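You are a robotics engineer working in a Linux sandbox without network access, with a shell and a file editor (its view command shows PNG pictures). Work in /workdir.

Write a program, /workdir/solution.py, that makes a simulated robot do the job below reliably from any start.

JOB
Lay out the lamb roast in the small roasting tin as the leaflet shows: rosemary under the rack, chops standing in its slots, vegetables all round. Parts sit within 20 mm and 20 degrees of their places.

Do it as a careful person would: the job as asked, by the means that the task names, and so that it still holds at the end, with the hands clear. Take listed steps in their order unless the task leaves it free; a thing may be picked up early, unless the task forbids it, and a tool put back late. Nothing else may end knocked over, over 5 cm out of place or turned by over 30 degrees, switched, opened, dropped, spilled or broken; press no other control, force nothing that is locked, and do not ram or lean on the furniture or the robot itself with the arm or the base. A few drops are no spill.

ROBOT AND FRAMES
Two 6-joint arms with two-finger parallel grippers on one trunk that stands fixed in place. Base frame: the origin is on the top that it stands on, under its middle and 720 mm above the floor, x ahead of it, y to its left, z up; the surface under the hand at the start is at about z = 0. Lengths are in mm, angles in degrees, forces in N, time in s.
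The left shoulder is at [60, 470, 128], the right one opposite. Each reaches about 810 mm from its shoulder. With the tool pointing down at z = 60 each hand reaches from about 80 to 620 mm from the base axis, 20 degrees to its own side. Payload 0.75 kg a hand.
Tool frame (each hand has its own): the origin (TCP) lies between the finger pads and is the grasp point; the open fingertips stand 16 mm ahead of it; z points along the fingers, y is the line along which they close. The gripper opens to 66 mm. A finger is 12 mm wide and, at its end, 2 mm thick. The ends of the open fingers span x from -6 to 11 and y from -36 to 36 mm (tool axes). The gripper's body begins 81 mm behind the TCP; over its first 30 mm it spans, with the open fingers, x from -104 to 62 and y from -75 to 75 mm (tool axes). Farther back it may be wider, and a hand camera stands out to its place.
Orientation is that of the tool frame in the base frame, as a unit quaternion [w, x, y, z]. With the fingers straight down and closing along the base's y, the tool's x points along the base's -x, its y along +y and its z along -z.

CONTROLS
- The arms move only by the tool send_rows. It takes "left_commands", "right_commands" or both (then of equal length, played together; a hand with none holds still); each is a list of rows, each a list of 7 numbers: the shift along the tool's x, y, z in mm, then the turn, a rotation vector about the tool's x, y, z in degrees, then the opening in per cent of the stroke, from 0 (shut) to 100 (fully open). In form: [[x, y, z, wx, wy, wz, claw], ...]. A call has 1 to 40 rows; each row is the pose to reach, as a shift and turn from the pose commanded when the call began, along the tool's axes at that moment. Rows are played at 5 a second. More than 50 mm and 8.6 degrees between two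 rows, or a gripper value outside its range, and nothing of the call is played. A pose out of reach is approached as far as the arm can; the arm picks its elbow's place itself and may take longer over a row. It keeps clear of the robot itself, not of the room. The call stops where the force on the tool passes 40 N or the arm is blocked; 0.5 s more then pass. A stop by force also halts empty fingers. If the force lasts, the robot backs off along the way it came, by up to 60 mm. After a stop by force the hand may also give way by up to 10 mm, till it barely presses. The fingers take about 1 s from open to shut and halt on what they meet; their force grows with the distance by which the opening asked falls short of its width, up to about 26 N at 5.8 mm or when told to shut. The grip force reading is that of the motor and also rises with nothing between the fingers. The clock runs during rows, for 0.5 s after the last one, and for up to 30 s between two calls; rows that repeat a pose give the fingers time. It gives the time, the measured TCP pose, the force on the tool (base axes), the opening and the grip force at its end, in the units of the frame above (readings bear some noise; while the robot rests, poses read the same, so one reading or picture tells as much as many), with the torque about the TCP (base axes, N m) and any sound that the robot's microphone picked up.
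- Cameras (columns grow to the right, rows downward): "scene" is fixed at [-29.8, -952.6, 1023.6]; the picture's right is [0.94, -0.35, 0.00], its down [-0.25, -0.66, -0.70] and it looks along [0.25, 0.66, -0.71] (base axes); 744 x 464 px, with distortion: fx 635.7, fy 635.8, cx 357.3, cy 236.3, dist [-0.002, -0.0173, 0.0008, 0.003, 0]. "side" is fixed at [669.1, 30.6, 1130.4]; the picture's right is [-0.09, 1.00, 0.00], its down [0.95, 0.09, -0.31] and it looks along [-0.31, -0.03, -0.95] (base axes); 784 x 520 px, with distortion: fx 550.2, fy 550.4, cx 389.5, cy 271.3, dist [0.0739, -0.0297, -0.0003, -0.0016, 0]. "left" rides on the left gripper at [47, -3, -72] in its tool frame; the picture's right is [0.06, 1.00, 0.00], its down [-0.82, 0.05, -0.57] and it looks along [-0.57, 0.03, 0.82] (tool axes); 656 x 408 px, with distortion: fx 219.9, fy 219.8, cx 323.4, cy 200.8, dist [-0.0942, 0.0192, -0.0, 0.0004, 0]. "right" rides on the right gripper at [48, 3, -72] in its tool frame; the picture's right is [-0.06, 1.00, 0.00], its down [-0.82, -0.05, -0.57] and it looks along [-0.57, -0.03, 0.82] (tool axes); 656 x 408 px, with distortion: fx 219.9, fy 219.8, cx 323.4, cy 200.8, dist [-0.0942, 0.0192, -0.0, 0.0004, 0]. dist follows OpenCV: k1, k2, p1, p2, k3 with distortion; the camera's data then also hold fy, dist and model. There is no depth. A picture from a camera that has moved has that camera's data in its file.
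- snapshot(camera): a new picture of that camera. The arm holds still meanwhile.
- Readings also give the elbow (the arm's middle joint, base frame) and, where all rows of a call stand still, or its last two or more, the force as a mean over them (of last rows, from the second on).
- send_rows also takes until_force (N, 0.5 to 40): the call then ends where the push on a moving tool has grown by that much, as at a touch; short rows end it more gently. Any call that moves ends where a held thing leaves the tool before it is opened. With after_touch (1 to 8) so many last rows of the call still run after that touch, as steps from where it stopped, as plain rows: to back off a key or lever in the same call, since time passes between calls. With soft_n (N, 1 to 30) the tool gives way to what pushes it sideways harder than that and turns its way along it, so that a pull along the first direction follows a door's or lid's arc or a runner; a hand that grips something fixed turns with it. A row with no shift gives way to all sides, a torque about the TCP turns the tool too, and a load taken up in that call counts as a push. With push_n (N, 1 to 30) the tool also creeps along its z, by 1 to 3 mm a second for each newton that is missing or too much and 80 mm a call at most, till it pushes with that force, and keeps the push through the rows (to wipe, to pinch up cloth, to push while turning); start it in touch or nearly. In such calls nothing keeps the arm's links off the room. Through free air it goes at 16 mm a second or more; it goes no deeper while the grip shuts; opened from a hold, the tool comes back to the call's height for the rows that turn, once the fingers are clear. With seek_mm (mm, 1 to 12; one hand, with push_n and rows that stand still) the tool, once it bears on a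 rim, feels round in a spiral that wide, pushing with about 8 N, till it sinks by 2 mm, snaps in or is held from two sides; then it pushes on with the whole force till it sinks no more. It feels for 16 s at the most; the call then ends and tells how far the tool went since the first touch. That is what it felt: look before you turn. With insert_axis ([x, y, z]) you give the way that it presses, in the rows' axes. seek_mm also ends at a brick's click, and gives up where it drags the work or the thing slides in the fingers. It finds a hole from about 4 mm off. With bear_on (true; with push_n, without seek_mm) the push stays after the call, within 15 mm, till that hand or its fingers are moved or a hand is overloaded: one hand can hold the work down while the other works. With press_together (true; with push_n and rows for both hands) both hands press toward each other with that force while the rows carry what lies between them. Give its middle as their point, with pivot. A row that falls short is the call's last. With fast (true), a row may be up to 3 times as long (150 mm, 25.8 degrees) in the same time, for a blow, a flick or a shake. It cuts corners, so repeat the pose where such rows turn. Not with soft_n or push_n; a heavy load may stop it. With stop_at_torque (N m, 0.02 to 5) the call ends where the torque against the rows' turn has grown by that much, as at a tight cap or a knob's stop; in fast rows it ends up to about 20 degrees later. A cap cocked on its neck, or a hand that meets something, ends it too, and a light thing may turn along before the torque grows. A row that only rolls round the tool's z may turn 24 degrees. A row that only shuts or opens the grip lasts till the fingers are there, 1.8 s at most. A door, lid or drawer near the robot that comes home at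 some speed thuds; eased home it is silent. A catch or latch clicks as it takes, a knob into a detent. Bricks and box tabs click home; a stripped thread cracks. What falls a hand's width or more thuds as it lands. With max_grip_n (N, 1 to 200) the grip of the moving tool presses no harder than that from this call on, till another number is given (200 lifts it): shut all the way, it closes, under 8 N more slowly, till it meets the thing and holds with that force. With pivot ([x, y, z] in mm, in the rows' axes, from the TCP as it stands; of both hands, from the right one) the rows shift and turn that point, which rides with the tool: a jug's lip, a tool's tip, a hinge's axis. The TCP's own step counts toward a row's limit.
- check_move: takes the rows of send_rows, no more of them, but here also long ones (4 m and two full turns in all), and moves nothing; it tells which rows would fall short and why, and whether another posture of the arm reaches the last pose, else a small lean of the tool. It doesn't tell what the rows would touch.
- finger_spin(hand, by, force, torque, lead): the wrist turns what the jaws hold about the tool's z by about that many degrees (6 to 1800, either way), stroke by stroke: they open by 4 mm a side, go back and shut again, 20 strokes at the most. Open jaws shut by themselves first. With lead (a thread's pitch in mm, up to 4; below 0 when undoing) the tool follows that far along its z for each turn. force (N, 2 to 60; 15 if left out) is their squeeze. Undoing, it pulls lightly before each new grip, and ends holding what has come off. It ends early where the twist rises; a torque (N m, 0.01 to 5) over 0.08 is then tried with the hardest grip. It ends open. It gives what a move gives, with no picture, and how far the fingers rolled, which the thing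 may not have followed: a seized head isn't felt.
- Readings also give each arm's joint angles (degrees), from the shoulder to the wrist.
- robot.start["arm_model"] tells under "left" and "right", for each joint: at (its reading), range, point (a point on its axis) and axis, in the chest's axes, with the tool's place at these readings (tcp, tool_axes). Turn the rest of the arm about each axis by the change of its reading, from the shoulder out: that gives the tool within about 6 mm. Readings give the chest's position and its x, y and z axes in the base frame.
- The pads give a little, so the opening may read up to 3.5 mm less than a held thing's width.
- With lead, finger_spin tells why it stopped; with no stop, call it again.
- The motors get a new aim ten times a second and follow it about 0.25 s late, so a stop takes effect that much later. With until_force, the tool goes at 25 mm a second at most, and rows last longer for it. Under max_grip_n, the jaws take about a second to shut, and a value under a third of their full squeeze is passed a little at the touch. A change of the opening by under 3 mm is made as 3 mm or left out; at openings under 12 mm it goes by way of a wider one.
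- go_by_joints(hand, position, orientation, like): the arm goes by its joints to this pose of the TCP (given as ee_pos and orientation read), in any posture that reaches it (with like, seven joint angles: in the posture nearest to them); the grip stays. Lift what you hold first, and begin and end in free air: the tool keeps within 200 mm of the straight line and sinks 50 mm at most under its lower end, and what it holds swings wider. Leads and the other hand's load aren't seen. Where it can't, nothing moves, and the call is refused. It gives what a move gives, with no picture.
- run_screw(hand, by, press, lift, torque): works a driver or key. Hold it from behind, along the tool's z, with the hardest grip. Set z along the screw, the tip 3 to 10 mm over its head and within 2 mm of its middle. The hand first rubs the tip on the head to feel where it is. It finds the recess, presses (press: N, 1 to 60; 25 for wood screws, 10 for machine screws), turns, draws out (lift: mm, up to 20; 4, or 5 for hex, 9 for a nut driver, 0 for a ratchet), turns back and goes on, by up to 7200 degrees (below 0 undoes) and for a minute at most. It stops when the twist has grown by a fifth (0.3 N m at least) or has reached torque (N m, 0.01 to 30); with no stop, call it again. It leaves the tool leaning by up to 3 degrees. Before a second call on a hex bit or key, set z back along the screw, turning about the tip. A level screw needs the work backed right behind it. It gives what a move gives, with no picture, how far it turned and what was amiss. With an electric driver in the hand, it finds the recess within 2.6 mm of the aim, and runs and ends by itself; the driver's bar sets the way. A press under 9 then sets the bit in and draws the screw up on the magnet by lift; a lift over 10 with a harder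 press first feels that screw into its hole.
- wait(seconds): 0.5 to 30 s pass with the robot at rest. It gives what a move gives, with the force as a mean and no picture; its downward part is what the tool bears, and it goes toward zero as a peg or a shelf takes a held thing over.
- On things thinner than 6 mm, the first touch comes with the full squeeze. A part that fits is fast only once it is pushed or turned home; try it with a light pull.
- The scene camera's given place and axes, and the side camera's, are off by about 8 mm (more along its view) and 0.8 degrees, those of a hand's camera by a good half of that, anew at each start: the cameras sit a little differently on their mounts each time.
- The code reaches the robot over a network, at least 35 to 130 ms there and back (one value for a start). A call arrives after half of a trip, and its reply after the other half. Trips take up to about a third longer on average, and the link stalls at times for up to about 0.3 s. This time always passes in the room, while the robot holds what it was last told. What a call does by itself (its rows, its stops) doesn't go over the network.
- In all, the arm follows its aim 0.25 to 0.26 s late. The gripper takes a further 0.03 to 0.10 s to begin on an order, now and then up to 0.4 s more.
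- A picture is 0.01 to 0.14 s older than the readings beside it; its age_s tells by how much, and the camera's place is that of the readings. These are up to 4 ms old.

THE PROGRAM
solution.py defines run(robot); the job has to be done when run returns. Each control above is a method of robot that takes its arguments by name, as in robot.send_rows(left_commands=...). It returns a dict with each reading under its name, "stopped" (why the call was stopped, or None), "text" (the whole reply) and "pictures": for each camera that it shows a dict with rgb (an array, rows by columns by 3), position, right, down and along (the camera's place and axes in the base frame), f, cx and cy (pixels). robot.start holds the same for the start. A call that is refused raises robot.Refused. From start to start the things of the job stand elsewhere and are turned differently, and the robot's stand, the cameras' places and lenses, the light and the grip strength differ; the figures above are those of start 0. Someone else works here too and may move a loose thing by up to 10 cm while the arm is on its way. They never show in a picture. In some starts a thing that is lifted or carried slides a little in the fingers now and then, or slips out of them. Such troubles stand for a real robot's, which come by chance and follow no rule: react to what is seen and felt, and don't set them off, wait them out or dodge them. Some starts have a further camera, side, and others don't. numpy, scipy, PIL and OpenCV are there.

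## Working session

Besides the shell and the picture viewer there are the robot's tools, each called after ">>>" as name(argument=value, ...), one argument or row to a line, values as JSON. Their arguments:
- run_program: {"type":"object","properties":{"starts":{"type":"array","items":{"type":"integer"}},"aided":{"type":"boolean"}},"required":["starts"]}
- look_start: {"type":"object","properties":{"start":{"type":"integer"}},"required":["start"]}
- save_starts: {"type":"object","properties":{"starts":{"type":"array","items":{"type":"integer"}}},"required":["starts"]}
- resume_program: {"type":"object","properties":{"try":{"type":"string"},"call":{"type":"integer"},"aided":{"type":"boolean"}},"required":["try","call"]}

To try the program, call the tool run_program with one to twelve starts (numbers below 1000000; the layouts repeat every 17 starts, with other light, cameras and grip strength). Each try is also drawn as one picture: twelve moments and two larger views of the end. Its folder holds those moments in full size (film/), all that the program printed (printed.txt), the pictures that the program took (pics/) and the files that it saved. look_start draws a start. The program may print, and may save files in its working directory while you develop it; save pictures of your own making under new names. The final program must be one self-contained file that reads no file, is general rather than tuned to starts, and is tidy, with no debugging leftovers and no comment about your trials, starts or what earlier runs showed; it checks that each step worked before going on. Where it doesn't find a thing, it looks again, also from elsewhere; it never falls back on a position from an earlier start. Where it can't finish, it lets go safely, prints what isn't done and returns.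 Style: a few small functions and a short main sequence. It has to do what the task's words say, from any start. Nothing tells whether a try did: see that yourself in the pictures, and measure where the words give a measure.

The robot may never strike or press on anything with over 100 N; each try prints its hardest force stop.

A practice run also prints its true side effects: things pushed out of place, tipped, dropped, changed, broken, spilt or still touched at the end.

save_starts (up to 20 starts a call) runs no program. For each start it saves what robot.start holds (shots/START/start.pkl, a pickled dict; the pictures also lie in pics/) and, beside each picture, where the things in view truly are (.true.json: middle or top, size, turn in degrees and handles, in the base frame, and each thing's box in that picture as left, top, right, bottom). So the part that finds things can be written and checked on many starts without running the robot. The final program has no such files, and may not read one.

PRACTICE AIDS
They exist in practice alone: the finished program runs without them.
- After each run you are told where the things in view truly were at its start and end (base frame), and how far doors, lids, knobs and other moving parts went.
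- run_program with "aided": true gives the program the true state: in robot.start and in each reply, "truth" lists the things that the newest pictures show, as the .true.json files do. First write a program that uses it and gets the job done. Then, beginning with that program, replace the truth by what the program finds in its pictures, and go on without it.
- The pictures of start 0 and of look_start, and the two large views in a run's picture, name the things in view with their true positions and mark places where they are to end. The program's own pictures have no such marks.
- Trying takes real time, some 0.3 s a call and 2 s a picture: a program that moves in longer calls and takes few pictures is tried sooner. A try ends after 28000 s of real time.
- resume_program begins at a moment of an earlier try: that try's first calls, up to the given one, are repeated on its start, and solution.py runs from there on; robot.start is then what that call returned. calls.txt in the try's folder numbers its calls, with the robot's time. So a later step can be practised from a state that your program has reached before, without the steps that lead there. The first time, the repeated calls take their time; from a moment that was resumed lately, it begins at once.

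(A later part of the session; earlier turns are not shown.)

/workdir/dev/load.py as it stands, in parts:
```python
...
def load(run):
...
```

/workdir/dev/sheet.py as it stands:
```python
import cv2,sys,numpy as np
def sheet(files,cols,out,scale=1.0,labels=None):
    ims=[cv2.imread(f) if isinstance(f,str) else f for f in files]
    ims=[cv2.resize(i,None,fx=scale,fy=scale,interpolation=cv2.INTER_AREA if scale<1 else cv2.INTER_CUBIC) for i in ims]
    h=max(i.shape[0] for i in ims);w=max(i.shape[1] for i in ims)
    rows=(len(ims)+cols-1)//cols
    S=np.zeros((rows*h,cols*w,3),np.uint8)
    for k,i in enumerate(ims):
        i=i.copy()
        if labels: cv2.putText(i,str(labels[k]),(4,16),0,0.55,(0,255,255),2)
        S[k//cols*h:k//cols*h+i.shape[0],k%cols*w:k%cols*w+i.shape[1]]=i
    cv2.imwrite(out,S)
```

>>> run_program(
  starts=[103,104,105,107],
  aided=true,
)

```text
start 103: the program ran to its end; ended at 2279 s after 1320 calls; force stops 0; side effects: none; picture: runs/023_start103/film.png
truly, at the start (base frame, mm): small roasting tin middle [299.0, -14.0, 23.0], turned 178.0 degrees; long rosemary sprig middle [126.0, 267.0, 5.0], turned 48.0 degrees; long rosemary sprig middle [525.0, 19.0, 5.0], turned 77.0 degrees; wire chop rack middle [583.0, 269.0, 29.0], turned -72.0 degrees; lamb chop middle [251.0, 372.0, 23.0], turned -7.0 degrees; lamb chop middle [340.0, 384.0, 23.0], turned -9.0 degrees; lamb chop middle [426.0, 392.0, 23.0], turned -6.0 degrees; lamb chop middle [265.0, 223.0, 23.0], turned 173.0 degrees; lamb chop middle [342.0, 230.0, 23.0], turned 170.0 degrees; potato round middle [509.0, -375.0, 24.0], turned 58.0 degrees; potato round middle [240.0, -328.0, 24.0], turned 114.0 degrees; potato round middle [387.0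, -538.0, 12.0], turned 16.0 degrees; potato round middle [577.0, -474.0, 12.0], turned 4.0 degrees; tomato half middle [407.0, -289.0, 26.0], turned -34.0 degrees; tomato half middle [134.0, -207.0, 14.0], turned -11.0 degrees; tomato half middle [517.0, -108.0, 14.0], turned -117.0 degrees
truly, at the end (base frame, mm): small roasting tin middle [297.0, -15.0, 23.0], turned 178.0 degrees; long rosemary sprig middle [295.0, -31.0, 9.0], turned -3.0 degrees; long rosemary sprig middle [298.0, -1.0, 9.0], turned -1.0 degrees; wire chop rack middle [296.0, -15.0, 33.0], turned 178.0 degrees; lamb chop middle [233.0, -12.0, 82.0], turned 1.0 degrees; lamb chop middle [266.0, -10.0, 82.0], turned -5.0 degrees; lamb chop middle [295.0, -14.0, 82.0], turned -4.0 degrees; lamb chop middle [194.0, 153.0, 59.0], turned -129.0 degrees; lamb chop middle [329.0, -17.0, 82.0], turned -1.0 degrees; potato round middle [178.0, 71.0, 16.0], turned 177.0 degrees; potato round middle [416.0, -99.0, 16.0], turned 153.0 degrees; potato round middle [173.0, -89.0, 16.0], turned -15.0 degrees; potato round middle [424.0, 63.0, 16.0], turned 14.0 degrees; tomato half middle [233.0, -92.0, 18.0], turned 104.0 degrees; tomato half middle [358.0, -96.0, 18.0], turned -13.0 degrees; tomato half middle [362.0, 62.0, 18.0], turned -75.0 degrees
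Looking again: drop sprig
Looking again: drop chop
Looking again: drop standing
Looking again: the chop is not where it was
Looking again: drop chop
Looking again: drop potato
Looking again: drop tomato
Looking again: the chop did not get down to its place
Looking again: drop standing
Looking again: drop tomato
Looking again: drop pepper
Looking again: drop onion
The roast is laid out.
calls 1321 cpu 306

start 104: the program ran to its end; ended at 783 s after 320 calls; force stops 0; side effects: none; picture: runs/023_start104/film.png
truly, at the start (base frame, mm): small roasting tin middle [224.0, -218.0, 23.0], turned -180.0 degrees; long rosemary sprig middle [539.0, -25.0, 5.0], turned 177.0 degrees; long rosemary sprig middle [480.0, -211.0, 5.0], turned -31.0 degrees; wire chop rack middle [555.0, 109.0, 29.0], turned 170.0 degrees; lamb chop middle [208.0, 199.0, 23.0], turned -15.0 degrees; lamb chop middle [298.0, 198.0, 23.0], turned -17.0 degrees; lamb chop middle [383.0, 194.0, 23.0], turned -14.0 degrees; lamb chop middle [201.0, 49.0, 23.0], turned 165.0 degrees; lamb chop middle [278.0, 45.0, 23.0], turned 162.0 degrees; potato round middle [532.0, -408.0, 12.0], turned -177.0 degrees; potato round middle [593.0, -559.0, 12.0], turned -96.0 degrees; potato round middle [169.0, -712.0, 12.0], turned 167.0 degrees; potato round middle [532.0, -291.0, 12.0], turned 102.0 degrees; tomato half middle [422.0, -735.0, 14.0], turned -175.0 degrees; tomato half middle [292.0, -738.0, 14.0], turned -6.0 degrees; tomato half middle [377.0, -581.0, 26.0], turned -78.0 degrees
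truly, at the end (base frame, mm): small roasting tin middle [224.0, -218.0, 23.0], turned -180.0 degrees; long rosemary sprig middle [545.0, -41.0, 5.0], turned -169.0 degrees; long rosemary sprig middle [220.0, -235.0, 9.0], turned 0.0 degrees; wire chop rack middle [555.0, 109.0, 29.0], turned 170.0 degrees; lamb chop middle [208.0, 199.0, 23.0], turned -15.0 degrees; lamb chop middle [298.0, 198.0, 23.0], turned -17.0 degrees; lamb chop middle [383.0, 194.0, 23.0], turned -14.0 degrees; lamb chop middle [201.0, 49.0, 23.0], turned 165.0 degrees; lamb chop middle [278.0, 45.0, 23.0], turned 162.0 degrees; potato round middle [532.0, -408.0, 12.0], turned -177.0 degrees; potato round middle [593.0, -559.0, 12.0], turned -96.0 degrees; potato round middle [169.0, -712.0, 12.0], turned 167.0 degrees; potato round middle [532.0, -291.0, 12.0], turned 102.0 degrees; tomato half middle [422.0, -735.0, 14.0], turned -175.0 degrees; tomato half middle [292.0, -738.0, 14.0], turned -6.0 degrees; tomato half middle [377.0, -581.0, 26.0], turned -78.0 degrees
Looking again: drop sprig
Looking again: no hand can get at the sprig
Looking again: no hand can get at the sprig
Looking again: no hand can get at the sprig
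Looking again: no hand can get at the sprig
Looking again: no hand can get at the sprig
Looking again: no hand can get at the sprig
Looking again: no hand can get at the sprig
Looking again: no hand can get at the sprig
Looking again: no hand can get at the sprig
Looking again: no hand can get at the sprig
Looking again: no hand can get at the sprig
Looking again: no hand can get at the sprig
Looking again: no hand can get at the sprig
Looking again: no hand can get at the sprig
Looking again: no hand can get at the sprig
Not in place: sprig, rack, chop, chop, chop, chop, chop, potato, potato, potato, potato, tomato, tomato, tomato, tomato, pepper, pepper, onion, onion
calls 321 cpu 219

start 105: the program ran to its end; ended at 1685 s after 899 calls; force stops 0; side effects: none; picture: runs/023_start105/film.png
truly, at the start (base frame, mm): small roasting tin middle [298.0, -58.0, 23.0], turned 3.0 degrees; long rosemary sprig middle [125.0, 154.0, 5.0], turned -104.0 degrees; long rosemary sprig middle [431.0, 234.0, 17.0], turned -90.0 degrees; wire chop rack middle [570.0, 363.0, 29.0], turned -1.0 degrees; lamb chop middle [235.0, 385.0, 23.0], turned -13.0 degrees; lamb chop middle [325.0, 387.0, 23.0], turned -15.0 degrees; lamb chop middle [411.0, 385.0, 23.0], turned -12.0 degrees; lamb chop middle [233.0, 235.0, 23.0], turned 167.0 degrees; lamb chop middle [310.0, 234.0, 23.0], turned 164.0 degrees; potato round middle [310.0, -447.0, 24.0], turned -107.0 degrees; potato round middle [449.0, -541.0, 12.0], turned -156.0 degrees; potato round middle [174.0, -356.0, 19.0], turned 76.0 degrees; potato round middle [533.0, -297.0, 19.0], turned 104.0 degrees; tomato half middle [315.0, -538.0, 14.0], turned -36.0 degrees; tomato half middle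 [548.0, -412.0, 14.0], turned 129.0 degrees; tomato half middle [296.0, -342.0, 26.0], turned 46.0 degrees
truly, at the end (base frame, mm): small roasting tin middle [298.0, -58.0, 23.0], turned 3.0 degrees; long rosemary sprig middle [296.0, -42.0, 9.0], turned 3.0 degrees; long rosemary sprig middle [299.0, -84.0, 9.0], turned 2.0 degrees; wire chop rack middle [298.0, -62.0, 33.0], turned 4.0 degrees; lamb chop middle [497.0, -181.0, 28.0], turned 2.0 degrees; lamb chop middle [358.0, -60.0, 82.0], turned 4.0 degrees; lamb chop middle [296.0, -57.0, 82.0], turned 3.0 degrees; lamb chop middle [328.0, -61.0, 82.0], turned 5.0 degrees; lamb chop middle [309.0, 233.0, 23.0], turned 165.0 degrees; potato round middle [310.0, -447.0, 24.0], turned -107.0 degrees; potato round middle [449.0, -541.0, 12.0], turned -156.0 degrees; potato round middle [174.0, -356.0, 19.0], turned 76.0 degrees; potato round middle [533.0, -297.0, 19.0], turned 104.0 degrees; tomato half middle [315.0, -538.0, 14.0], turned -36.0 degrees; tomato half middle [548.0, -412.0, 14.0], turned 129.0 degrees; tomato half middle [296.0, -342.0, 26.0], turned 46.0 degrees
Looking again: drop sprig
Looking again: the left arm was stopped in row 9 (left hand): the held thing left the tool; the commanded pose is now the measured one
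Looking again: the left arm was stopped in row 7 (left hand): the held thing left the tool; the commanded pose is now the measured one
Looking again: drop chop
Looking again: the fingers did not get round the chop
Looking again: the fingers did not get round the chop
Looking again: drop chop
Looking again: drop standing
Looking again: the fingers did not get round the chop
Looking again: the fingers did not get round the chop
Looking again: drop standing
Looking again: the fingers did not get round the chop
Looking again: the fingers did not get round the chop
Looking again: the fingers did not get round the chop
Looking again: the chop is not where it was
Looking again: the fingers did not get round the chop
Not in place: chop, potato, potato, potato, potato, tomato, tomato, tomato, tomato, pepper, pepper, onion, onion
calls 900 cpu 263

start 107: the program ran to its end; ended at 2085 s after 1023 calls; force stops 1, the hardest at 40 N; side effects: none; picture: runs/023_start107/film.png
truly, at the start (base frame, mm): small roasting tin middle [340.0, 60.0, 23.0], turned -90.0 degrees; long rosemary sprig middle [121.0, 227.0, 5.0], turned -67.0 degrees; long rosemary sprig middle [425.0, 399.0, 17.0], turned 1.0 degrees; wire chop rack middle [599.0, 413.0, 29.0], turned -18.0 degrees; lamb chop middle [238.0, 520.0, 23.0], turned -15.0 degrees; lamb chop middle [328.0, 520.0, 23.0], turned -17.0 degrees; lamb chop middle [414.0, 515.0, 23.0], turned -14.0 degrees; lamb chop middle [231.0, 370.0, 23.0], turned 165.0 degrees; lamb chop middle [308.0, 367.0, 23.0], turned 162.0 degrees; potato round middle [162.0, 63.0, 12.0], turned 7.0 degrees; potato round middle [143.0, -325.0, 12.0], turned -158.0 degrees; potato round middle [400.0, -444.0, 12.0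], turned 46.0 degrees; potato round middle [545.0, -397.0, 19.0], turned -3.0 degrees; tomato half middle [290.0, -305.0, 26.0], turned -166.0 degrees; tomato half middle [140.0, -233.0, 14.0], turned -2.0 degrees; tomato half middle [517.0, -8.0, 14.0], turned -64.0 degrees
truly, at the end (base frame, mm): small roasting tin middle [340.0, 60.0, 23.0], turned -90.0 degrees; long rosemary sprig middle [357.0, 62.0, 9.0], turned -90.0 degrees; long rosemary sprig middle [322.0, 62.0, 9.0], turned -89.0 degrees; wire chop rack middle [342.0, 60.0, 33.0], turned -89.0 degrees; lamb chop middle [340.0, 61.0, 82.0], turned -88.0 degrees; lamb chop middle [341.0, 30.0, 82.0], turned -89.0 degrees; lamb chop middle [452.0, 291.0, 36.0], turned -51.0 degrees; lamb chop middle [347.0, -1.0, 82.0], turned -91.0 degrees; lamb chop middle [340.0, 93.0, 82.0], turned -90.0 degrees; potato round middle [162.0, 63.0, 12.0], turned 7.0 degrees; potato round middle [143.0, -325.0, 12.0], turned -158.0 degrees; potato round middle [400.0, -444.0, 12.0], turned 46.0 degrees; potato round middle [545.0, -397.0, 19.0], turned -3.0 degrees; tomato half middle [290.0, -305.0, 26.0], turned -166.0 degrees; tomato half middle [140.0, -233.0, 14.0], turned -2.0 degrees; tomato half middle [517.0, -8.0, 14.0], turned -64.0 degrees
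Looking again: drop sprig
Looking again: drop chop
Looking again: drop standing
Looking again: drop chop
Looking again: drop standing
Looking again: the chop is not where it was
Looking again: the fingers did not get round the chop
Looking again: the fingers did not get round the chop
Looking again: the fingers did not get round the chop
Looking again: the fingers did not get round the chop
Looking again: the fingers did not get round the chop
Looking again: the chop slipped
Not in place: chop, potato, potato, potato, potato, tomato, tomato, tomato, tomato, pepper, pepper, onion, onion
calls 1024 cpu 461
```

```bash
cd /workdir/dev; cat lines.py tr.py; grep -nE "DROP|SETBACK|known|^[0-9]+ (chop|sprig|rack|tomato|potato|onion|pepper)" ../runs/023_start103/lines.txt | cut -d: -f2- | cut -c1-130
```

```text
# python lines.py run first last [a] : log lines, without the look-round refits unless 'a'
import sys,re,collections
L=open(f'/workdir/runs/{sys.argv[1]}/lines.txt').read().split('\n')[:-1];a,b=int(sys.argv[2]),int(sys.argv[3]);mode=(sys.argv[4:] or [''])[0]
known={l.split()[0] for l in L if 'known' in l}
for l in L:
    k=l.split()[0]
    if a<=int(k)<=b and (mode=='a' or not(k in known and ' see ' in l)) and not (mode=='s' and ' see ' in l): print(re.sub(r'\[ ','[',re.sub(' +',' ',l)))
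# python tr.py run first last name-filter : changes of the truth and tool poses by call
import pickle,sys
log=pickle.load(open(f'/workdir/runs/{sys.argv[1]}/log.pkl','rb'));a,b=int(sys.argv[2]),int(sys.argv[3]);old=set()
for k,(n,kw,o) in enumerate(log):
    cur={(t['name'].split()[-1][:4],*[int(c) for c in t['centre']],int(t['yaw']),t.get('tilt')) for t in o.get('truth',[]) if any(w in t['name'] for w in sys.argv[4:])}
    new=cur-old;old|=cur
    if a<=k<=b and (new or (o.get('stopped') and 'as was asked' not in o['stopped'])):
        s=[x[:-9] for x in kw if x.endswith('_commands')]
        print(k,*((s[0][0],[round(x) for x in o[s[0]+'_ee_pos']],o[s[0]+'_finger_gap']) if s else ()),*sorted(new),(o.get('stopped') or '')[15:70].replace('hand): the force on the tool changed by as much as w',''))
50 sprig left 0.2 [130.5 271.2   7.4] -> [296.7 -28.7   2.7] lean 0 0
85 sprig right 3.9 [525.6  23.6   6.8] -> [297.7   1.2   2.7] lean 25 25
107 DROP sprig [506.6  -0.8  75.8]
111 SETBACK drop sprig
124   known ti ch ch ch ch ch to on to pe on pe to to po po po po sp ra sp
124 sprig left 3.4 [514.3  30.4   6.8] -> [295.6   0.4   2.9] lean 20 20
164 rack left 0.0 [585.3 266.6  29.5] -> [295.  -15.6   2.9] lean 0 0
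196 chop left 6.9 [346.3 367.3  22.3] -> [ 350. -190.    0.] lean 40 53
210 DROP chop [348.7 428.6  97.4]
214 SETBACK drop chop
227   known ti ch ch ch ch to on to pe on pe to to po po po po sp ra sp ch
227 chop left 8.8 [336.5 247.3  22.8] -> [170. 220.   0.] lean 30 62
256 chop left 1.8 [167.  223.5  40.2] -> [322.5 -13.6  26.8] lean 10 10
291 chop left 7.2 [258.2 239.7  22.7] -> [180. 180.   0.] lean 30 62
321 chop left 0.2 [176.8 183.4  40.2] -> [297.1 -15.4  26.4] lean 10 10
335 DROP standing [171.7 185.7 168.3]
339 SETBACK drop standing
352   known ti ch ch ch to on to pe on pe to to po po po po sp ra sp ch ch
352 chop right 0.0 [273.8 -22.6  66.4] -> [265.4 -14.   25.8] lean 0 0
356 SETBACK the chop is not where it was
369   known ti ch ch ch to on to pe on pe to to po po po po sp ra sp ch ch
369 chop left 21.0 [257.  356.4  22. ] -> [530. 200.   0.] lean 30 62
386 DROP chop [255.3 415.5 101.2]
390 SETBACK drop chop
403   known ti ch ch to on to pe on pe to to po po po po sp ra sp ch ch ch
403 chop left 10.5 [435.6 372.4  24. ] -> [ 360. -200.    0.] lean 30 62
439 chop right 0.0 [ 357.6 -203.9   40.2] -> [291.6 -15.5  26.7] lean 0 0
473 chop left 11.2 [381.3 386.2  23.8] -> [  70. -110.    0.] lean 40 53
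507 chop right 4.3 [  70.5 -114.6   40.2] -> [260.5 -14.2  27.2] lean 30 30
544 potato right 0.3 [ 386.3 -539.6   11.2] -> [170.2 -91.3   2.6] lean 5 5
576 potato right 0.2 [ 508.7 -376.5   23.4] -> [176.6  68.6   2.6] lean 10 10
591 DROP potato [ 508.6 -374.5   98.7]
595 SETBACK drop potato
608   known ti ch ch to on to pe on pe to to po po po sp ra sp ch ch ch po
608 potato right 0.2 [ 510.5 -374.5   24. ] -> [176.1  67.6   2.6] lean 10 10
638 potato right 0.2 [ 237.8 -330.5   23.2] -> [ 414.3 -100.9    2.6] lean 10 10
669 potato right 0.6 [ 575.4 -475.4   11.4] -> [419.9  59.    2.6] lean 20 20
700 tomato right 0.1 [ 406.  -290.6   25.1] -> [231.4 -94.4   2.6] lean 5 5
714 DROP tomato [ 407.3 -293.3  102.2]
718 SETBACK drop tomato
731   known ti ch ch on to pe on pe to to po po po sp ra sp ch ch po to
778   known ti ch ch on to pe on pe to to po po po sp ra sp ch ch po to ch
778 chop left 11.5 [247.2 363.8  22.3] -> [ 64.4 173.4  11. ] lean 0 0
814 SETBACK the chop did not get down to its place
827   known ti ch ch on to pe on pe to to po po po sp ra sp ch ch po to ch
827 chop left 11.4 [245.2 362.2  21.7] -> [546.  411.8  11. ] lean 0 0
855 chop left 7.2 [523.9 378.   11. ] -> [ 340. -190.    0.] lean 40 53
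891 chop right 0.4 [ 335.7 -191.7   40.2] -> [234.1 -13.9  27.8] lean 10 10
907 DROP standing [ 325.3 -200.2  163.8]
911 SETBACK drop standing
924   known ti ch ch on to pe on pe to to po po po sp ra sp ch ch po to ch
924 chop right 0.2 [ 333.7 -196.5   40.5] -> [234.5 -15.7  29. ] lean 0 0
967 tomato right 0.1 [ 408.5 -289.    25.4] -> [231.6 -94.2   2.5] lean 5 5
998 tomato right 0.1 [ 486.1 -538.4   12.3] -> [237.6  65.7   2.5] lean 5 5
1012 DROP tomato [ 488.2 -539.7   88.1]
1016 SETBACK drop tomato
1029   known ti ch ch on to pe on pe to po po po sp ra sp ch ch po to ch to
1029 tomato right 0.1 [ 488.1 -539.4   12.3] -> [237.6  65.7   2.5] lean 5 5
1057 tomato right 0.2 [ 133.1 -209.2   15.2] -> [353.5 -98.8   2.5] lean 0 0
1088 tomato right 0.2 [ 515.  -109.2   14.6] -> [359.5  61.1   2.5] lean 10 10
1117 pepper right 1.4 [ 324.7 -372.4   21.7] -> [289.1 -92.8   2.5] lean 15 15
1149 pepper right 0.7 [ 267.2 -213.8   11.2] -> [298.6  63.4   2.5] lean 0 0
1164 DROP pepper [ 266.8 -212.6   96. ]
1168 SETBACK drop pepper
1180   known ti ch ch on to on pe to po po po sp ra sp ch ch po to ch to pe
1180 pepper right 0.7 [ 269.9 -212.5   10.7] -> [298.6  63.4   2.5] lean 0 0
1212 onion right 0.2 [ 423.9 -443.9   21.7] -> [173.6 -11.8   2.5] lean 5 5
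1229 DROP onion [ 419.  -441.7   95.2]
1233 SETBACK drop onion
1246   known ti ch ch to on pe to po po po sp ra sp ch ch po to ch to pe on
1246 onion right 0.2 [ 424.7 -445.6   22.1] -> [173.6 -11.8   2.5] lean 5 5
1277 onion right 0.1 [ 147.3 -312.1   11.7] -> [417.5 -21.2   2.5] lean 0 0
1319   known ti ch ch to on pe to po po po sp ra sp ch ch po to ch to pe on
```

```bash
cd /workdir/dev; python lines.py 023_start104 80 150 a | cut -c1-140 | head -40; python - <<'E'
from load import *
log=pickle.load(open('/workdir/runs/023_start104/log.pkl','rb'));S=pickle.load(open('/workdir/runs/023_start104/state.pkl','rb'))
for n,p,b in S['last']+S['first']:
    if n=='sprig': print(p[:3],b)
print([t for t in log[-3][2].get('truth',[]) if 'sprig' in t['name']])
for l in log[::-1]:
    T=[t for t in l[2].get('truth',[]) if 'sprig' in t['name'] and t['centre'][0]>500]
    if T: print(T);break
E
```

```text
81 down 18.6 [1.2 -0.4 0.4] [0.1 0.2 0.1]
83 eased 2.5 [1. -0.6 0.4]
87 see tin 1.54 [0.1 0.4 -0.3 0.1] at [230.8 -218.7 0.7] 0.4
87 see sprig 3.40 [3.1 -1.5 -1. 2.1] at [234.1 -234.5 2.5] 1.0
87 sprig right 1.8 [536.7 -19.3 7.8] -> [230.3 -203.1 3.5] lean 30 30
89 see sprig 3.54 [-1.4 -0.2 -0. 1. ] at [542.6 -21.1 2.8] 1.0
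91 see sprig 3.40 [0.4 1. 0.9 -0. ] at [542.1 -22.1 3.8] 1.0
101 down 7.4 [-1.6 1.4 1.5] [0.1 -0.2 -0. ]
104 eased 2.3 [-1.3 1.8 2.5]
105 gap 19.9 7.5
106 DROP sprig [536.9 -26.4 75.4]
110 SETBACK drop sprig
123 see tin 1.42 [0.2 -1. 0.7 0.2] at [230.9 -220.1 1.7] 0.6
123 see chop 1.85 [-2.3 0.5 1. 0. ] at [285.9 101.8 25.4] 1.0
123 see chop 1.61 [0.1 -0.1 -0. 0. ] at [383.9 137.7 24.3] 1.0
123 see potato 1.38 [0.3 -0.3 0.2 -0.2] at [540.1 -287.1 4.6] 1.0
123 see potato 1.41 [0.1 -0.3 0.1 4. ] at [541.9 -404.6 3.9] 1.0
123 see rack 1.79 [-1. 0.3 -0.3 0.4] at [555.8 113. 2.9] 1.0
123 known ti ch ch ch ch ch to on to on pe pe to po po to po po sp ra sp
123 sprig left inf [545.5 -37.6 6.3] -> [230.5 -204.1 4.2] lean 130 50
123 SETBACK no hand can get at the sprig
136 see tin 1.44 [0.1 0.3 0.3 0. ] at [231. -219.8 2. ] 0.6
136 see chop 1.77 [-1.7 1.1 0.7 0. ] at [206. 104.3 25.3] 0.9
136 see chop 1.82 [-0.9 -0.6 0.2 0. ] at [285.3 101.6 26.3] 1.0
136 see chop 1.70 [-1.4 0.2 -0.7 -0. ] at [383.7 137.1 25.7] 1.0
136 see potato 1.39 [0.1 0.1 -0.1 -3.6] at [540.2 -287.1 4.5] 1.0
136 see potato 1.37 [0. 0.2 -0.3 -0.4] at [541.9 -404.4 3.6] 1.0
136 see sprig 1.71 [2.2 -0.3 -1.3 0.2] at [547.6 -35.8 12.6] 1.0
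136 see rack 1.68 [-2.8 1. -2.1 -0.2] at [558.4 111.5 0.8] 0.7
136 known ti ch ch ch ch ch to on to on pe pe to po po to po po sp ra sp
136 sprig left inf [543.4 -38.3 7.6] -> [230.7 -203.8 4.5] lean 130 50
136 SETBACK no hand can get at the sprig
149 see tin 1.48 [-0.1 0. -0.3 -0.1] at [230.9 -219.8 1.7] 0.6
149 see chop 1.60 [-0.7 -0.6 -1. 0. ] at [295.2 140.2 25.5] 0.9
149 see chop 1.83 [-0.3 0.2 0. 0. ] at [206.2 104.3 25.6] 0.9
149 see chop 1.89 [-0.5 0.6 -0.1 -0. ] at [285.9 101.7 26.7] 1.0
149 see chop 1.76 [0.2 0.1 -0.2 -0. ] at [383.6 136.9 25.5] 1.0
149 see potato 1.41 [-0. 0. -0. -1.5] at [540.2 -287.1 4.5] 1.0
149 see potato 1.37 [0.1 -0.2 0.4 0.3] at [542. -404.6 4. ] 1.0
149 see sprig 1.94 [2.4 0.5 -0.2 0.8] at [545.1 -35.7 12.8] 1.0
[[   1.     -0.06    0.    234.1 ]
 [   0.06    1.     -0.   -234.5 ]
 [   0.      0.      1.      2.46]] 3.3970367806249424
[[ -0.98  -0.18  -0.   543.52]
 [ -0.18   0.98   0.   -36.37]
 [  0.     0.    -1.    12.52]] 1.6372057653190228
[[   0.86    0.51    0.    489.05]
 [  -0.51    0.86    0.   -207.65]
 [   0.      0.      1.      3.25]] 3.3421031208713505
[[ -1.    -0.06   0.   541.23]
 [  0.06  -1.     0.   -21.27]
 [  0.     0.     1.     2.87]] 3.1388559828566547
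[{'name': 'long rosemary sprig', 'centre': [545.0, -41.0, 5.0], 'size': [107.0, 24.0, 9.0], 'yaw': -169.0, 'tilt': 180, 'foot_top_z': [0.0, 9.0]}, {'name': 'long rosemary sprig', 'centre': [220.0, -235.0, 9.0], 'size': [107.0, 24.0, 9.0], 'yaw': 0.0, 'tilt': 0, 'foot_top_z': [4.0, 13.0]}]
[{'name': 'long rosemary sprig', 'centre': [545.0, -41.0, 5.0], 'size': [107.0, 24.0, 9.0], 'yaw': -169.0, 'tilt': 180, 'foot_top_z': [0.0, 9.0]}]
```

```bash
cd /workdir/dev; for s in 105 107; do echo == $s; python lines.py 023_start$s 0 2000 s | grep -E "DROP|SETBACK|^[0-9]+ (chop|sprig|rack)" | cut -c1-110; python tr.py 023_start$s 200 2000 chop | awk 'length<150' | tail -42; done
```

```text
== 105
50 sprig left 0.3 [429.6 228.1 15.4] -> [301.5 -71.9 -0.2] lean 5 5
90 sprig left 0.2 [123.2 146.5 2.6] -> [299.7 -42. -0.2] lean 0 0
105 DROP sprig [130. 172.1 83.5]
109 SETBACK drop sprig
122 sprig left 0.2 [125.1 144.8 5.2] -> [299.6 -42.1 0.5] lean 0 0
159 rack left 0.1 [569.6 367.3 28.7] -> [300.6 -58.1 0.5] lean 5 5
177 SETBACK the left arm was stopped in row 9 (left hand): the held thing left the tool; the commanded pose is
190 rack left 0.1 [551.9 211.9 28.2] -> [300.4 -58.5 0. ] lean 5 5
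208 SETBACK the left arm was stopped in row 7 (left hand): the held thing left the tool; the commanded pose is
221 rack left 0.1 [557.6 210.3 26.9] -> [300.4 -58.5 -0.4] lean 5 5
253 chop right 6.9 [229.1 251.7 23. ] -> [130. -270. 0.] lean 50 44
269 DROP chop [226.1 187.7 77.8]
273 SETBACK drop chop
286 chop left 7.2 [328.6 369.8 21.6] -> [140. -240. 0.] lean 40 53
321 chop right 0.0 [135.4 -240.4 40.2] -> [365.4 -55.2 23.4] lean 0 0
357 chop right 11.5 [300.6 256.1 12.6] -> [170. -260. 0.] lean 54 44
372 SETBACK the fingers did not get round the chop
385 chop right 12.4 [299.5 254.3 11.7] -> [130. -260. 0.] lean 54 44
401 SETBACK the fingers did not get round the chop
414 chop left 12.1 [413.2 368.7 21.2] -> [97.5 299.5 11. ] lean 0 0
442 chop left 8.1 [123.8 268.8 11. ] -> [540. -70. 0.] lean 40 53
459 DROP chop [168. 219.4 89.5]
463 SETBACK drop chop
475 chop left 12.2 [236.9 365.4 22.4] -> [545.3 54.1 11. ] lean 0 0
502 chop left 8.1 [539.2 94. 11. ] -> [520. -80. 0.] lean 40 53
531 chop right 1.1 [517.5 -83.9 40.2] -> [329.7 -57.7 23.5] lean 20 20
547 DROP standing [511.9 -95.5 157.9]
551 SETBACK drop standing
564 chop left 13.6 [299.1 254.3 11.2] -> [141.2 316.9 11. ] lean 12 0
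578 SETBACK the fingers did not get round the chop
590 chop right 6.9 [230.1 241. 23.3] -> [130. -270. 0.] lean 40 53
621 chop right 0.0 [127.7 -266. 40.2] -> [329.9 -58. 23.4] lean 0 0
655 chop left 11.6 [132.6 260.4 13.4] -> [530. 40. 0.] lean 30 62
686 chop right 4.3 [528.8 35.5 40.2] -> [299.5 -61.4 21.4] lean 40 40
721 chop left 13.3 [299.3 255.1 12.8] -> [97.6 299.6 11. ] lean 12 0
734 SETBACK the fingers did not get round the chop
746 chop right 10.6 [281.1 -61.7 63.4] -> [268.6 -64.6 21.6] lean 50 50
761 DROP standing [293.6 -77.4 184.4]
765 SETBACK drop standing
778 chop left 15.5 [300. 253.7 14.5] -> [85. 306. 11.] lean 26 20
790 SETBACK the fingers did not get round the chop
802 chop left 16.9 [299.5 254.3 13.7] -> [118.5 333.9 11. ] lean 14 10
814 SETBACK the fingers did not get round the chop
826 chop left 16.8 [300.2 253.4 14.8] -> [102. 317.4 11. ] lean 14 10
839 SETBACK the fingers did not get round the chop
851 chop right 0.0 [249.8 -71.5 55.6] -> [237.3 -67.1 21.5] lean 0 0
856 SETBACK the chop is not where it was
869 chop right 18.0 [300.2 253.9 13.6] -> [120. -290. 0.] lean 44 53
885 SETBACK the fingers did not get round the chop
643 r [329, -77, 150] 8.8 ('chop', 326, -61, 110, 5, 0) 
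644 r [329, -76, 145] 8.8 ('chop', 327, -59, 105, 5, 1) 
645 r [329, -76, 139] 8.8 ('chop', 327, -59, 99, 4, 1) 
646 r [329, -76, 131] 8.8 ('chop', 327, -59, 90, 5, 1) 
647 r [329, -76, 126] 8.8 ('chop', 326, -60, 85, 5, 0) 
648 r [330, -77, 123] 8.8 ('chop', 328, -61, 82, 4, 0) 
669 l [162, 205, 15] 9.6 ('chop', 144, 249, 11, 170, 90) 
670 l [162, 204, 78] 9.4 ('chop', 144, 248, 73, -148, 90) 
671 l [525, 61, 228] 9.4 ('chop', 538, 73, 179, -16, 3) 
672 l [524, 46, 164] 9.4 ('chop', 538, 60, 116, -16, 2) 
673 l [520, 40, 152] 9.4 ('chop', 533, 54, 103, -17, 1) 
674 l [520, 36, 145] 9.4 ('chop', 533, 50, 97, -17, 2) 
675 l [520, 32, 140] 9.4 ('chop', 534, 46, 91, -17, 3) 
676 l [518, 31, 130] 9.4 ('chop', 532, 45, 82, -17, 2) 
677 l [517, 29, 118] 9.4 ('chop', 531, 43, 69, -16, 2) 
678 l [517, 26, 115] 9.4 ('chop', 531, 41, 66, -17, 2) 
679 l [515, 23, 112] 9.4 ('chop', 529, 37, 63, -17, 2) 
680 l [516, 22, 110] 9.4 ('chop', 531, 36, 61, -17, 2) 
681 l [516, 21, 108] 9.4 ('chop', 531, 36, 59, -17, 2) 
682 l [517, 21, 107] 9.4 ('chop', 531, 35, 59, -17, 2) 
684 l [516, 21, 103] 30.4 ('chop', 533, 34, 59, -17, 0) 
698 r [531, 12, 106] 9.1 ('chop', 532, 33, 60, -16, 0) 
699 r [530, 11, 173] 9.1 ('chop', 531, 33, 128, -16, 1) 
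700 r [302, -85, 253] 9.1 ('chop', 299, -63, 206, 5, 1) 
702 r [299, -82, 203] 9.1 ('chop', 296, -60, 156, 4, 1) 
704 r [299, -81, 182] 9.1 ('chop', 294, -60, 135, 4, 0) 
705 r [298, -80, 172] 9.1 ('chop', 293, -60, 125, 5, 1) 
706 r [300, -81, 163] 9.1 ('chop', 295, -60, 116, 4, 0) 
707 r [300, -80, 155] 9.1 ('chop', 296, -60, 107, 4, 0) 
708 r [300, -82, 146] 9.1 ('chop', 295, -62, 99, 5, 0) 
709 r [301, -83, 139] 9.1 ('chop', 296, -63, 91, 4, 0) 
710 r [302, -82, 133] 9.1 ('chop', 298, -62, 86, 4, 0) 
711 r [301, -80, 131] 9.1 ('chop', 295, -59, 83, 4, 0) 
712 r [300, -80, 130] 9.1 ('chop', 295, -60, 82, 4, 0) 
713 r [301, -80, 130] 9.1 ('chop', 296, -59, 82, 5, 1) 
714 r [302, -80, 130] 9.1 ('chop', 296, -59, 82, 4, 1) 
715 r [301, -80, 130] 9.1 ('chop', 296, -59, 82, 4, 0) 
759 r [294, -80, 127] 9.1 ('chop', 292, -61, 83, 3, 8) 
760 r [293, -81, 190] 9.1 ('chop', 292, -61, 147, 2, 8) 
761 r [293, -81, 192] 16.9 ('chop', 296, -57, 82, 3, 0) ('chop', 328, -61, 82, 5, 0) ('rack', 298, -62, 33, 4, 0) 
811 l [287, 185, 34] 34.1 ('chop', 309, 232, 23, 164, 90) 
879 r [310, 192, 34] 34.3 ('chop', 309, 234, 23, 164, 90) 
== 107
50 sprig left 0.1 [433.1 404.4 17.7] -> [333.3 64.5 3. ] lean 0 0
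85 sprig left 0.6 [126.9 221.2 5.5] -> [363.3 64.9 3. ] lean 5 5
104 DROP sprig [126.9 224.8 87.8]
108 SETBACK drop sprig
121 sprig left 0.3 [128.1 217.6 5.5] -> [363.7 64.4 3.8] lean 0 0
158 rack left 0.0 [598.4 419.7 35.5] -> [347.7 64.1 3.8] lean 0 0
191 chop left 6.9 [307.5 387.6 24.3] -> [500. 370. 0.] lean 40 53
206 DROP chop [300. 323.8 90. ]
210 SETBACK drop chop
222 chop left 6.9 [229.4 389.9 23.9] -> [520. 360. 0.] lean 40 53
255 chop left 0.1 [516.6 356.9 40.2] -> [353. 3.6 28. ] lean 10 10
290 chop left 7.3 [297. 376.9 24.5] -> [400. 280. 0.] lean 30 62
323 chop left 0.3 [395.4 279.7 40.2] -> [352.7 34.5 26.4] lean 0 0
337 DROP standing [388.4 276.6 168. ]
341 SETBACK drop standing
354 chop left 10.5 [418.6 502. 24.7] -> [500. 360. 0.] lean 30 62
369 DROP chop [425.7 565. 95.5]
373 SETBACK drop chop
386 chop left 10.5 [332.5 505.2 24.7] -> [500. 330. 0.] lean 30 62
422 chop left 0.1 [496. 327.7 40.2] -> [352.5 34.2 27.2] lean 0 0
455 chop left 11.1 [243. 505.5 24.4] -> [497.5 253.4 11. ] lean 0 0
483 chop left 7.0 [510.7 291.6 11. ] -> [160. 320. 0.] lean 40 53
512 chop left 0.2 [158.5 324.4 40.2] -> [346.7 64.8 27. ] lean 10 10
546 chop left 11.1 [441.3 521.8 24.5] -> [520. 350. 0.] lean 30 62
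577 chop left 0.1 [515.8 348. 40.2] -> [345.9 96.1 25.6] lean 0 0
592 DROP standing [512. 343.6 162. ]
596 SETBACK drop standing
609 chop left 11.5 [293. 262.3 19. ] -> [513.3 242.4 11. ] lean 29 0
636 chop left 6.9 [522.5 281.7 11. ] -> [510. 230. 0.] lean 40 53
669 chop left 0.1 [512. 225.8 40.2] -> [345.9 96.1 25.6] lean 0 0
797 chop right 2993.3 [167.9 -788.3 41.6] -> [69.7 -138.8 11. ] lean 37 0
803 SETBACK the chop is not where it was
816 chop right 2993.4 [167.9 -786.3 41.8] -> [90.3 -114.5 11. ] lean 36 10
823 SETBACK the fingers did not get round the chop
837 chop right 2993.6 [168.3 -785.9 42.1] -> [67.9 -75.5 11. ] lean 36 10
849 SETBACK the fingers did not get round the chop
862 chop right 2990.5 [168.8 -785.3 42.3] -> [100. 100. 0.] lean 42 62
874 SETBACK the fingers did not get round the chop
887 chop right 2993.4 [169. -785.6 43.3] -> [66.8 -113. 11. ] lean 37 0
899 SETBACK the fingers did not get round the chop
913 chop right 2993.6 [169.1 -786.4 43.2] -> [70.2 -139.8 11. ] lean 39 10
928 SETBACK the fingers did not get round the chop
941 chop right 2993.7 [169.4 -785.6 43.5] -> [88.8 -174. 11. ] lean 38 20
961 SETBACK the chop slipped
626 l [534, 328, 63] 9.4 ('chop', 518, 295, 58, -171, 96) 
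627 l [534, 328, 53] 9.4 ('chop', 518, 295, 48, -171, 96) 
628 l [534, 329, 44] 9.4 ('chop', 519, 296, 39, -172, 95) 
629 l [534, 328, 36] 9.4 ('chop', 519, 295, 31, -172, 95) 
630 l [532, 327, 27] 9.4 ('chop', 517, 294, 22, -171, 96) 
631 l [532, 327, 23] 9.4 ('chop', 452, 300, 37, -64, 79) ('chop', 517, 294, 18, -172, 96) 
632 l [532, 327, 21] 9.4 ('chop', 452, 300, 37, -63, 79) ('chop', 517, 295, 17, -169, 97) 
633 l [535, 327, 19] 9.4 ('chop', 520, 295, 16, -163, 99) 
634 l [536, 328, 19] 30.4 ('chop', 452, 291, 36, -53, 81) ('chop', 518, 293, 11, -13, 90) 
635 l [537, 328, 91] 30.4 ('chop', 452, 291, 36, -51, 81) ('chop', 518, 293, 11, -22, 90) 
648 l [529, 333, 11] 9.4 ('chop', 518, 292, 11, -70, 91) 
649 l [532, 334, 73] 9.4 ('chop', 519, 293, 73, -44, 90) 
650 l [489, 245, 228] 9.2 ('chop', 491, 259, 178, 24, 4) 
651 l [498, 227, 161] 9.2 ('chop', 499, 242, 112, 24, 3) 
652 l [499, 223, 151] 9.2 ('chop', 500, 238, 102, 23, 3) 
653 l [498, 219, 142] 9.2 ('chop', 499, 234, 93, 23, 2) 
654 l [500, 217, 136] 9.2 ('chop', 501, 232, 87, 24, 3) 
655 l [501, 214, 128] 9.2 ('chop', 502, 230, 79, 24, 3) 
656 l [503, 212, 118] 9.2 ('chop', 504, 228, 69, 24, 2) 
657 l [504, 210, 113] 9.2 ('chop', 505, 226, 64, 23, 2) 
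658 l [506, 208, 110] 9.2 ('chop', 507, 224, 61, 24, 3) 
659 l [505, 206, 109] 9.2 ('chop', 507, 222, 60, 23, 3) 
660 l [506, 206, 108] 9.2 ('chop', 508, 221, 59, 24, 3) 
661 l [506, 204, 107] 9.2 ('chop', 508, 220, 59, 23, 2) 
662 l [507, 202, 107] 9.4 ('chop', 508, 220, 58, 23, 1) 
664 l [507, 202, 107] 9.4 ('chop', 508, 219, 58, 23, 1) 
665 l [506, 203, 107] 9.4 ('chop', 508, 220, 58, 23, 2) 
667 l [506, 203, 107] 30.3 ('chop', 508, 218, 59, 23, 0) 
682 l [514, 208, 168] 8.8 ('chop', 510, 217, 128, 22, 1) 
683 l [332, 91, 252] 8.8 ('chop', 340, 92, 212, -90, 1) 
685 l [334, 90, 185] 8.8 ('chop', 341, 91, 145, -90, 1) 
687 l [334, 92, 171] 8.8 ('chop', 341, 93, 131, -90, 1) 
688 l [334, 93, 169] 8.8 ('chop', 342, 94, 129, -90, 0) 
689 l [333, 92, 160] 8.8 ('chop', 341, 92, 120, -90, 0) 
690 l [332, 93, 152] 8.8 ('chop', 340, 93, 112, -90, 0) 
691 l [332, 91, 146] 8.8 ('chop', 340, 92, 106, -90, 0) 
692 l [332, 92, 140] 8.8 ('chop', 340, 92, 100, -90, 1) 
693 l [332, 92, 132] 8.8 ('chop', 340, 93, 92, -90, 0) 
694 l [333, 92, 128] 8.8 ('chop', 341, 93, 88, -90, 0) 
695 l [333, 92, 126] 8.8 ('chop', 341, 92, 86, -90, 0) 
696 l [333, 92, 122] 8.8 ('chop', 340, 93, 82, -90, 0) 
821 r [118, -717, 85] 34.0 3 (right hand): the force on the tool passed its limit 
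```

```bash
cd /workdir/dev; python lines.py 023_start105 0 415 a | grep -E "found|see chop.*\[(29|30|31)[0-9.]+ (2[0-9][0-9]|19|18)|known|down|SETB|^[0-9]+ chop" | cut -c1-130 | sed -n '1p;12,60p'; cat ../runs/0{18,19,22}_*/lines.txt | grep -E '^[0-9]+ (sprig|rack|chop|potato|tomato|pepper|onion) ' | awk '{print $4,$2}' | sort -rn | head -12 | tr '\n' ';'
```

```text
50 found ti13 ch16 ch15 ch15 ch14 ch12 to17 on16 to17 on17 to16 pe16 pe15 to14 po14 po15 po13 po15 sp34 sp33 ra14
190 see chop 1.27 [0. 0. -0.7 -0. ] at [310.5 295.1 17.5] 1.0
190 known ti ch ch ch ch ch to on to on to pe pe to po po po po sp sp ra
204 down 1.8 [-0.6 -1.6 -0.8] [0.2 -0.2 0.1]
208 SETBACK the left arm was stopped in row 7 (left hand): the held thing left the tool; the commanded pose is now the measured on
221 see chop 1.38 [-1.2 0.5 -0.2 -0.1] at [310.8 295.2 18.7] 1.0
221 known ti ch ch ch ch ch to on to on to pe pe to po po po po sp sp ra
234 down 1.9 [-1.9 -0.4 1.9] [0.4 -0. 0.2]
249 down 2.5 [0.9 -2.1 0.1] [-0.1 -0.7 -0. ]
253 chop right 6.9 [229.1 251.7 23. ] -> [130. -270. 0.] lean 50 44
267 down 1.6 [0.7 -0.9 0.1] [0.2 0. -0. ]
273 SETBACK drop chop
286 see chop 1.30 [0.5 -0.3 0.4 0.2] at [310.6 294.9 18.2] 1.0
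286 known ti ch ch ch ch to on to on to pe pe to po po po po sp sp ra ch
286 chop left 7.2 [328.6 369.8 21.6] -> [140. -240. 0.] lean 40 53
299 down 8.1 [0.2 -0. 1.7] [-0.1 -0.3 -0.2]
315 down 7.2 [-0.1 -2.5 0.9] [-0. 1.2 -0.3]
321 chop right 0.0 [135.4 -240.4 40.2] -> [365.4 -55.2 23.4] lean 0 0
335 down 4.1 [-1.3 -0.3 -0.6] [0.1 -0. 0.1]
351 down 8.2 [0.3 0.5 -1.1] [0.1 -0.3 0.2]
357 chop right 11.5 [300.6 256.1 12.6] -> [170. -260. 0.] lean 54 44
359 see chop 1.13 [1.5 6.9 0. -0.2] at [317.5 293.9 17.9] 1.0
361 see chop 0.92 [-0.9 -4.6 3.2 -0.3] at [312.6 291.2 17.6] 1.0
367 down 8.8 [-0.3 2.4 19. ] [0.7 -1.1 0.3]
372 SETBACK the fingers did not get round the chop
385 see chop 1.20 [-0.2 -4.6 -1.9 0.3] at [308.1 293.4 17.2] 1.0
385 known ti ch ch ch ch to on to on to pe pe to po po po po sp sp ra ch
385 chop right 12.4 [299.5 254.3 11.7] -> [130. -260. 0.] lean 54 44
388 see chop 1.13 [2.4 9.4 -3.2 -0. ] at [318. 295.6 16.9] 0.9
390 see chop 0.90 [1.1 -4.2 -2.1 0.2] at [314.3 298.3 15.3] 0.8
396 down 10.3 [0.8 2.5 22.3] [0.8 -1.2 0.5]
401 SETBACK the fingers did not get round the chop
414 see chop 1.15 [-3.2 -4.8 4.6 -0.1] at [308.5 294.2 17. ] 1.0
414 known ti ch ch ch ch to on to on to pe pe to po po po po sp sp ra ch
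414 chop left 12.1 [413.2 368.7 21.2] -> [97.5 299.5 11. ] lean 0 0
74.4 rack;38.3 chop;26.1 pepper;23.4 onion;19.1 onion;18.7 onion;15.0 sprig;14.4 onion;13.2 sprig;12.1 sprig;11.6 chop;11.5 chop;
```

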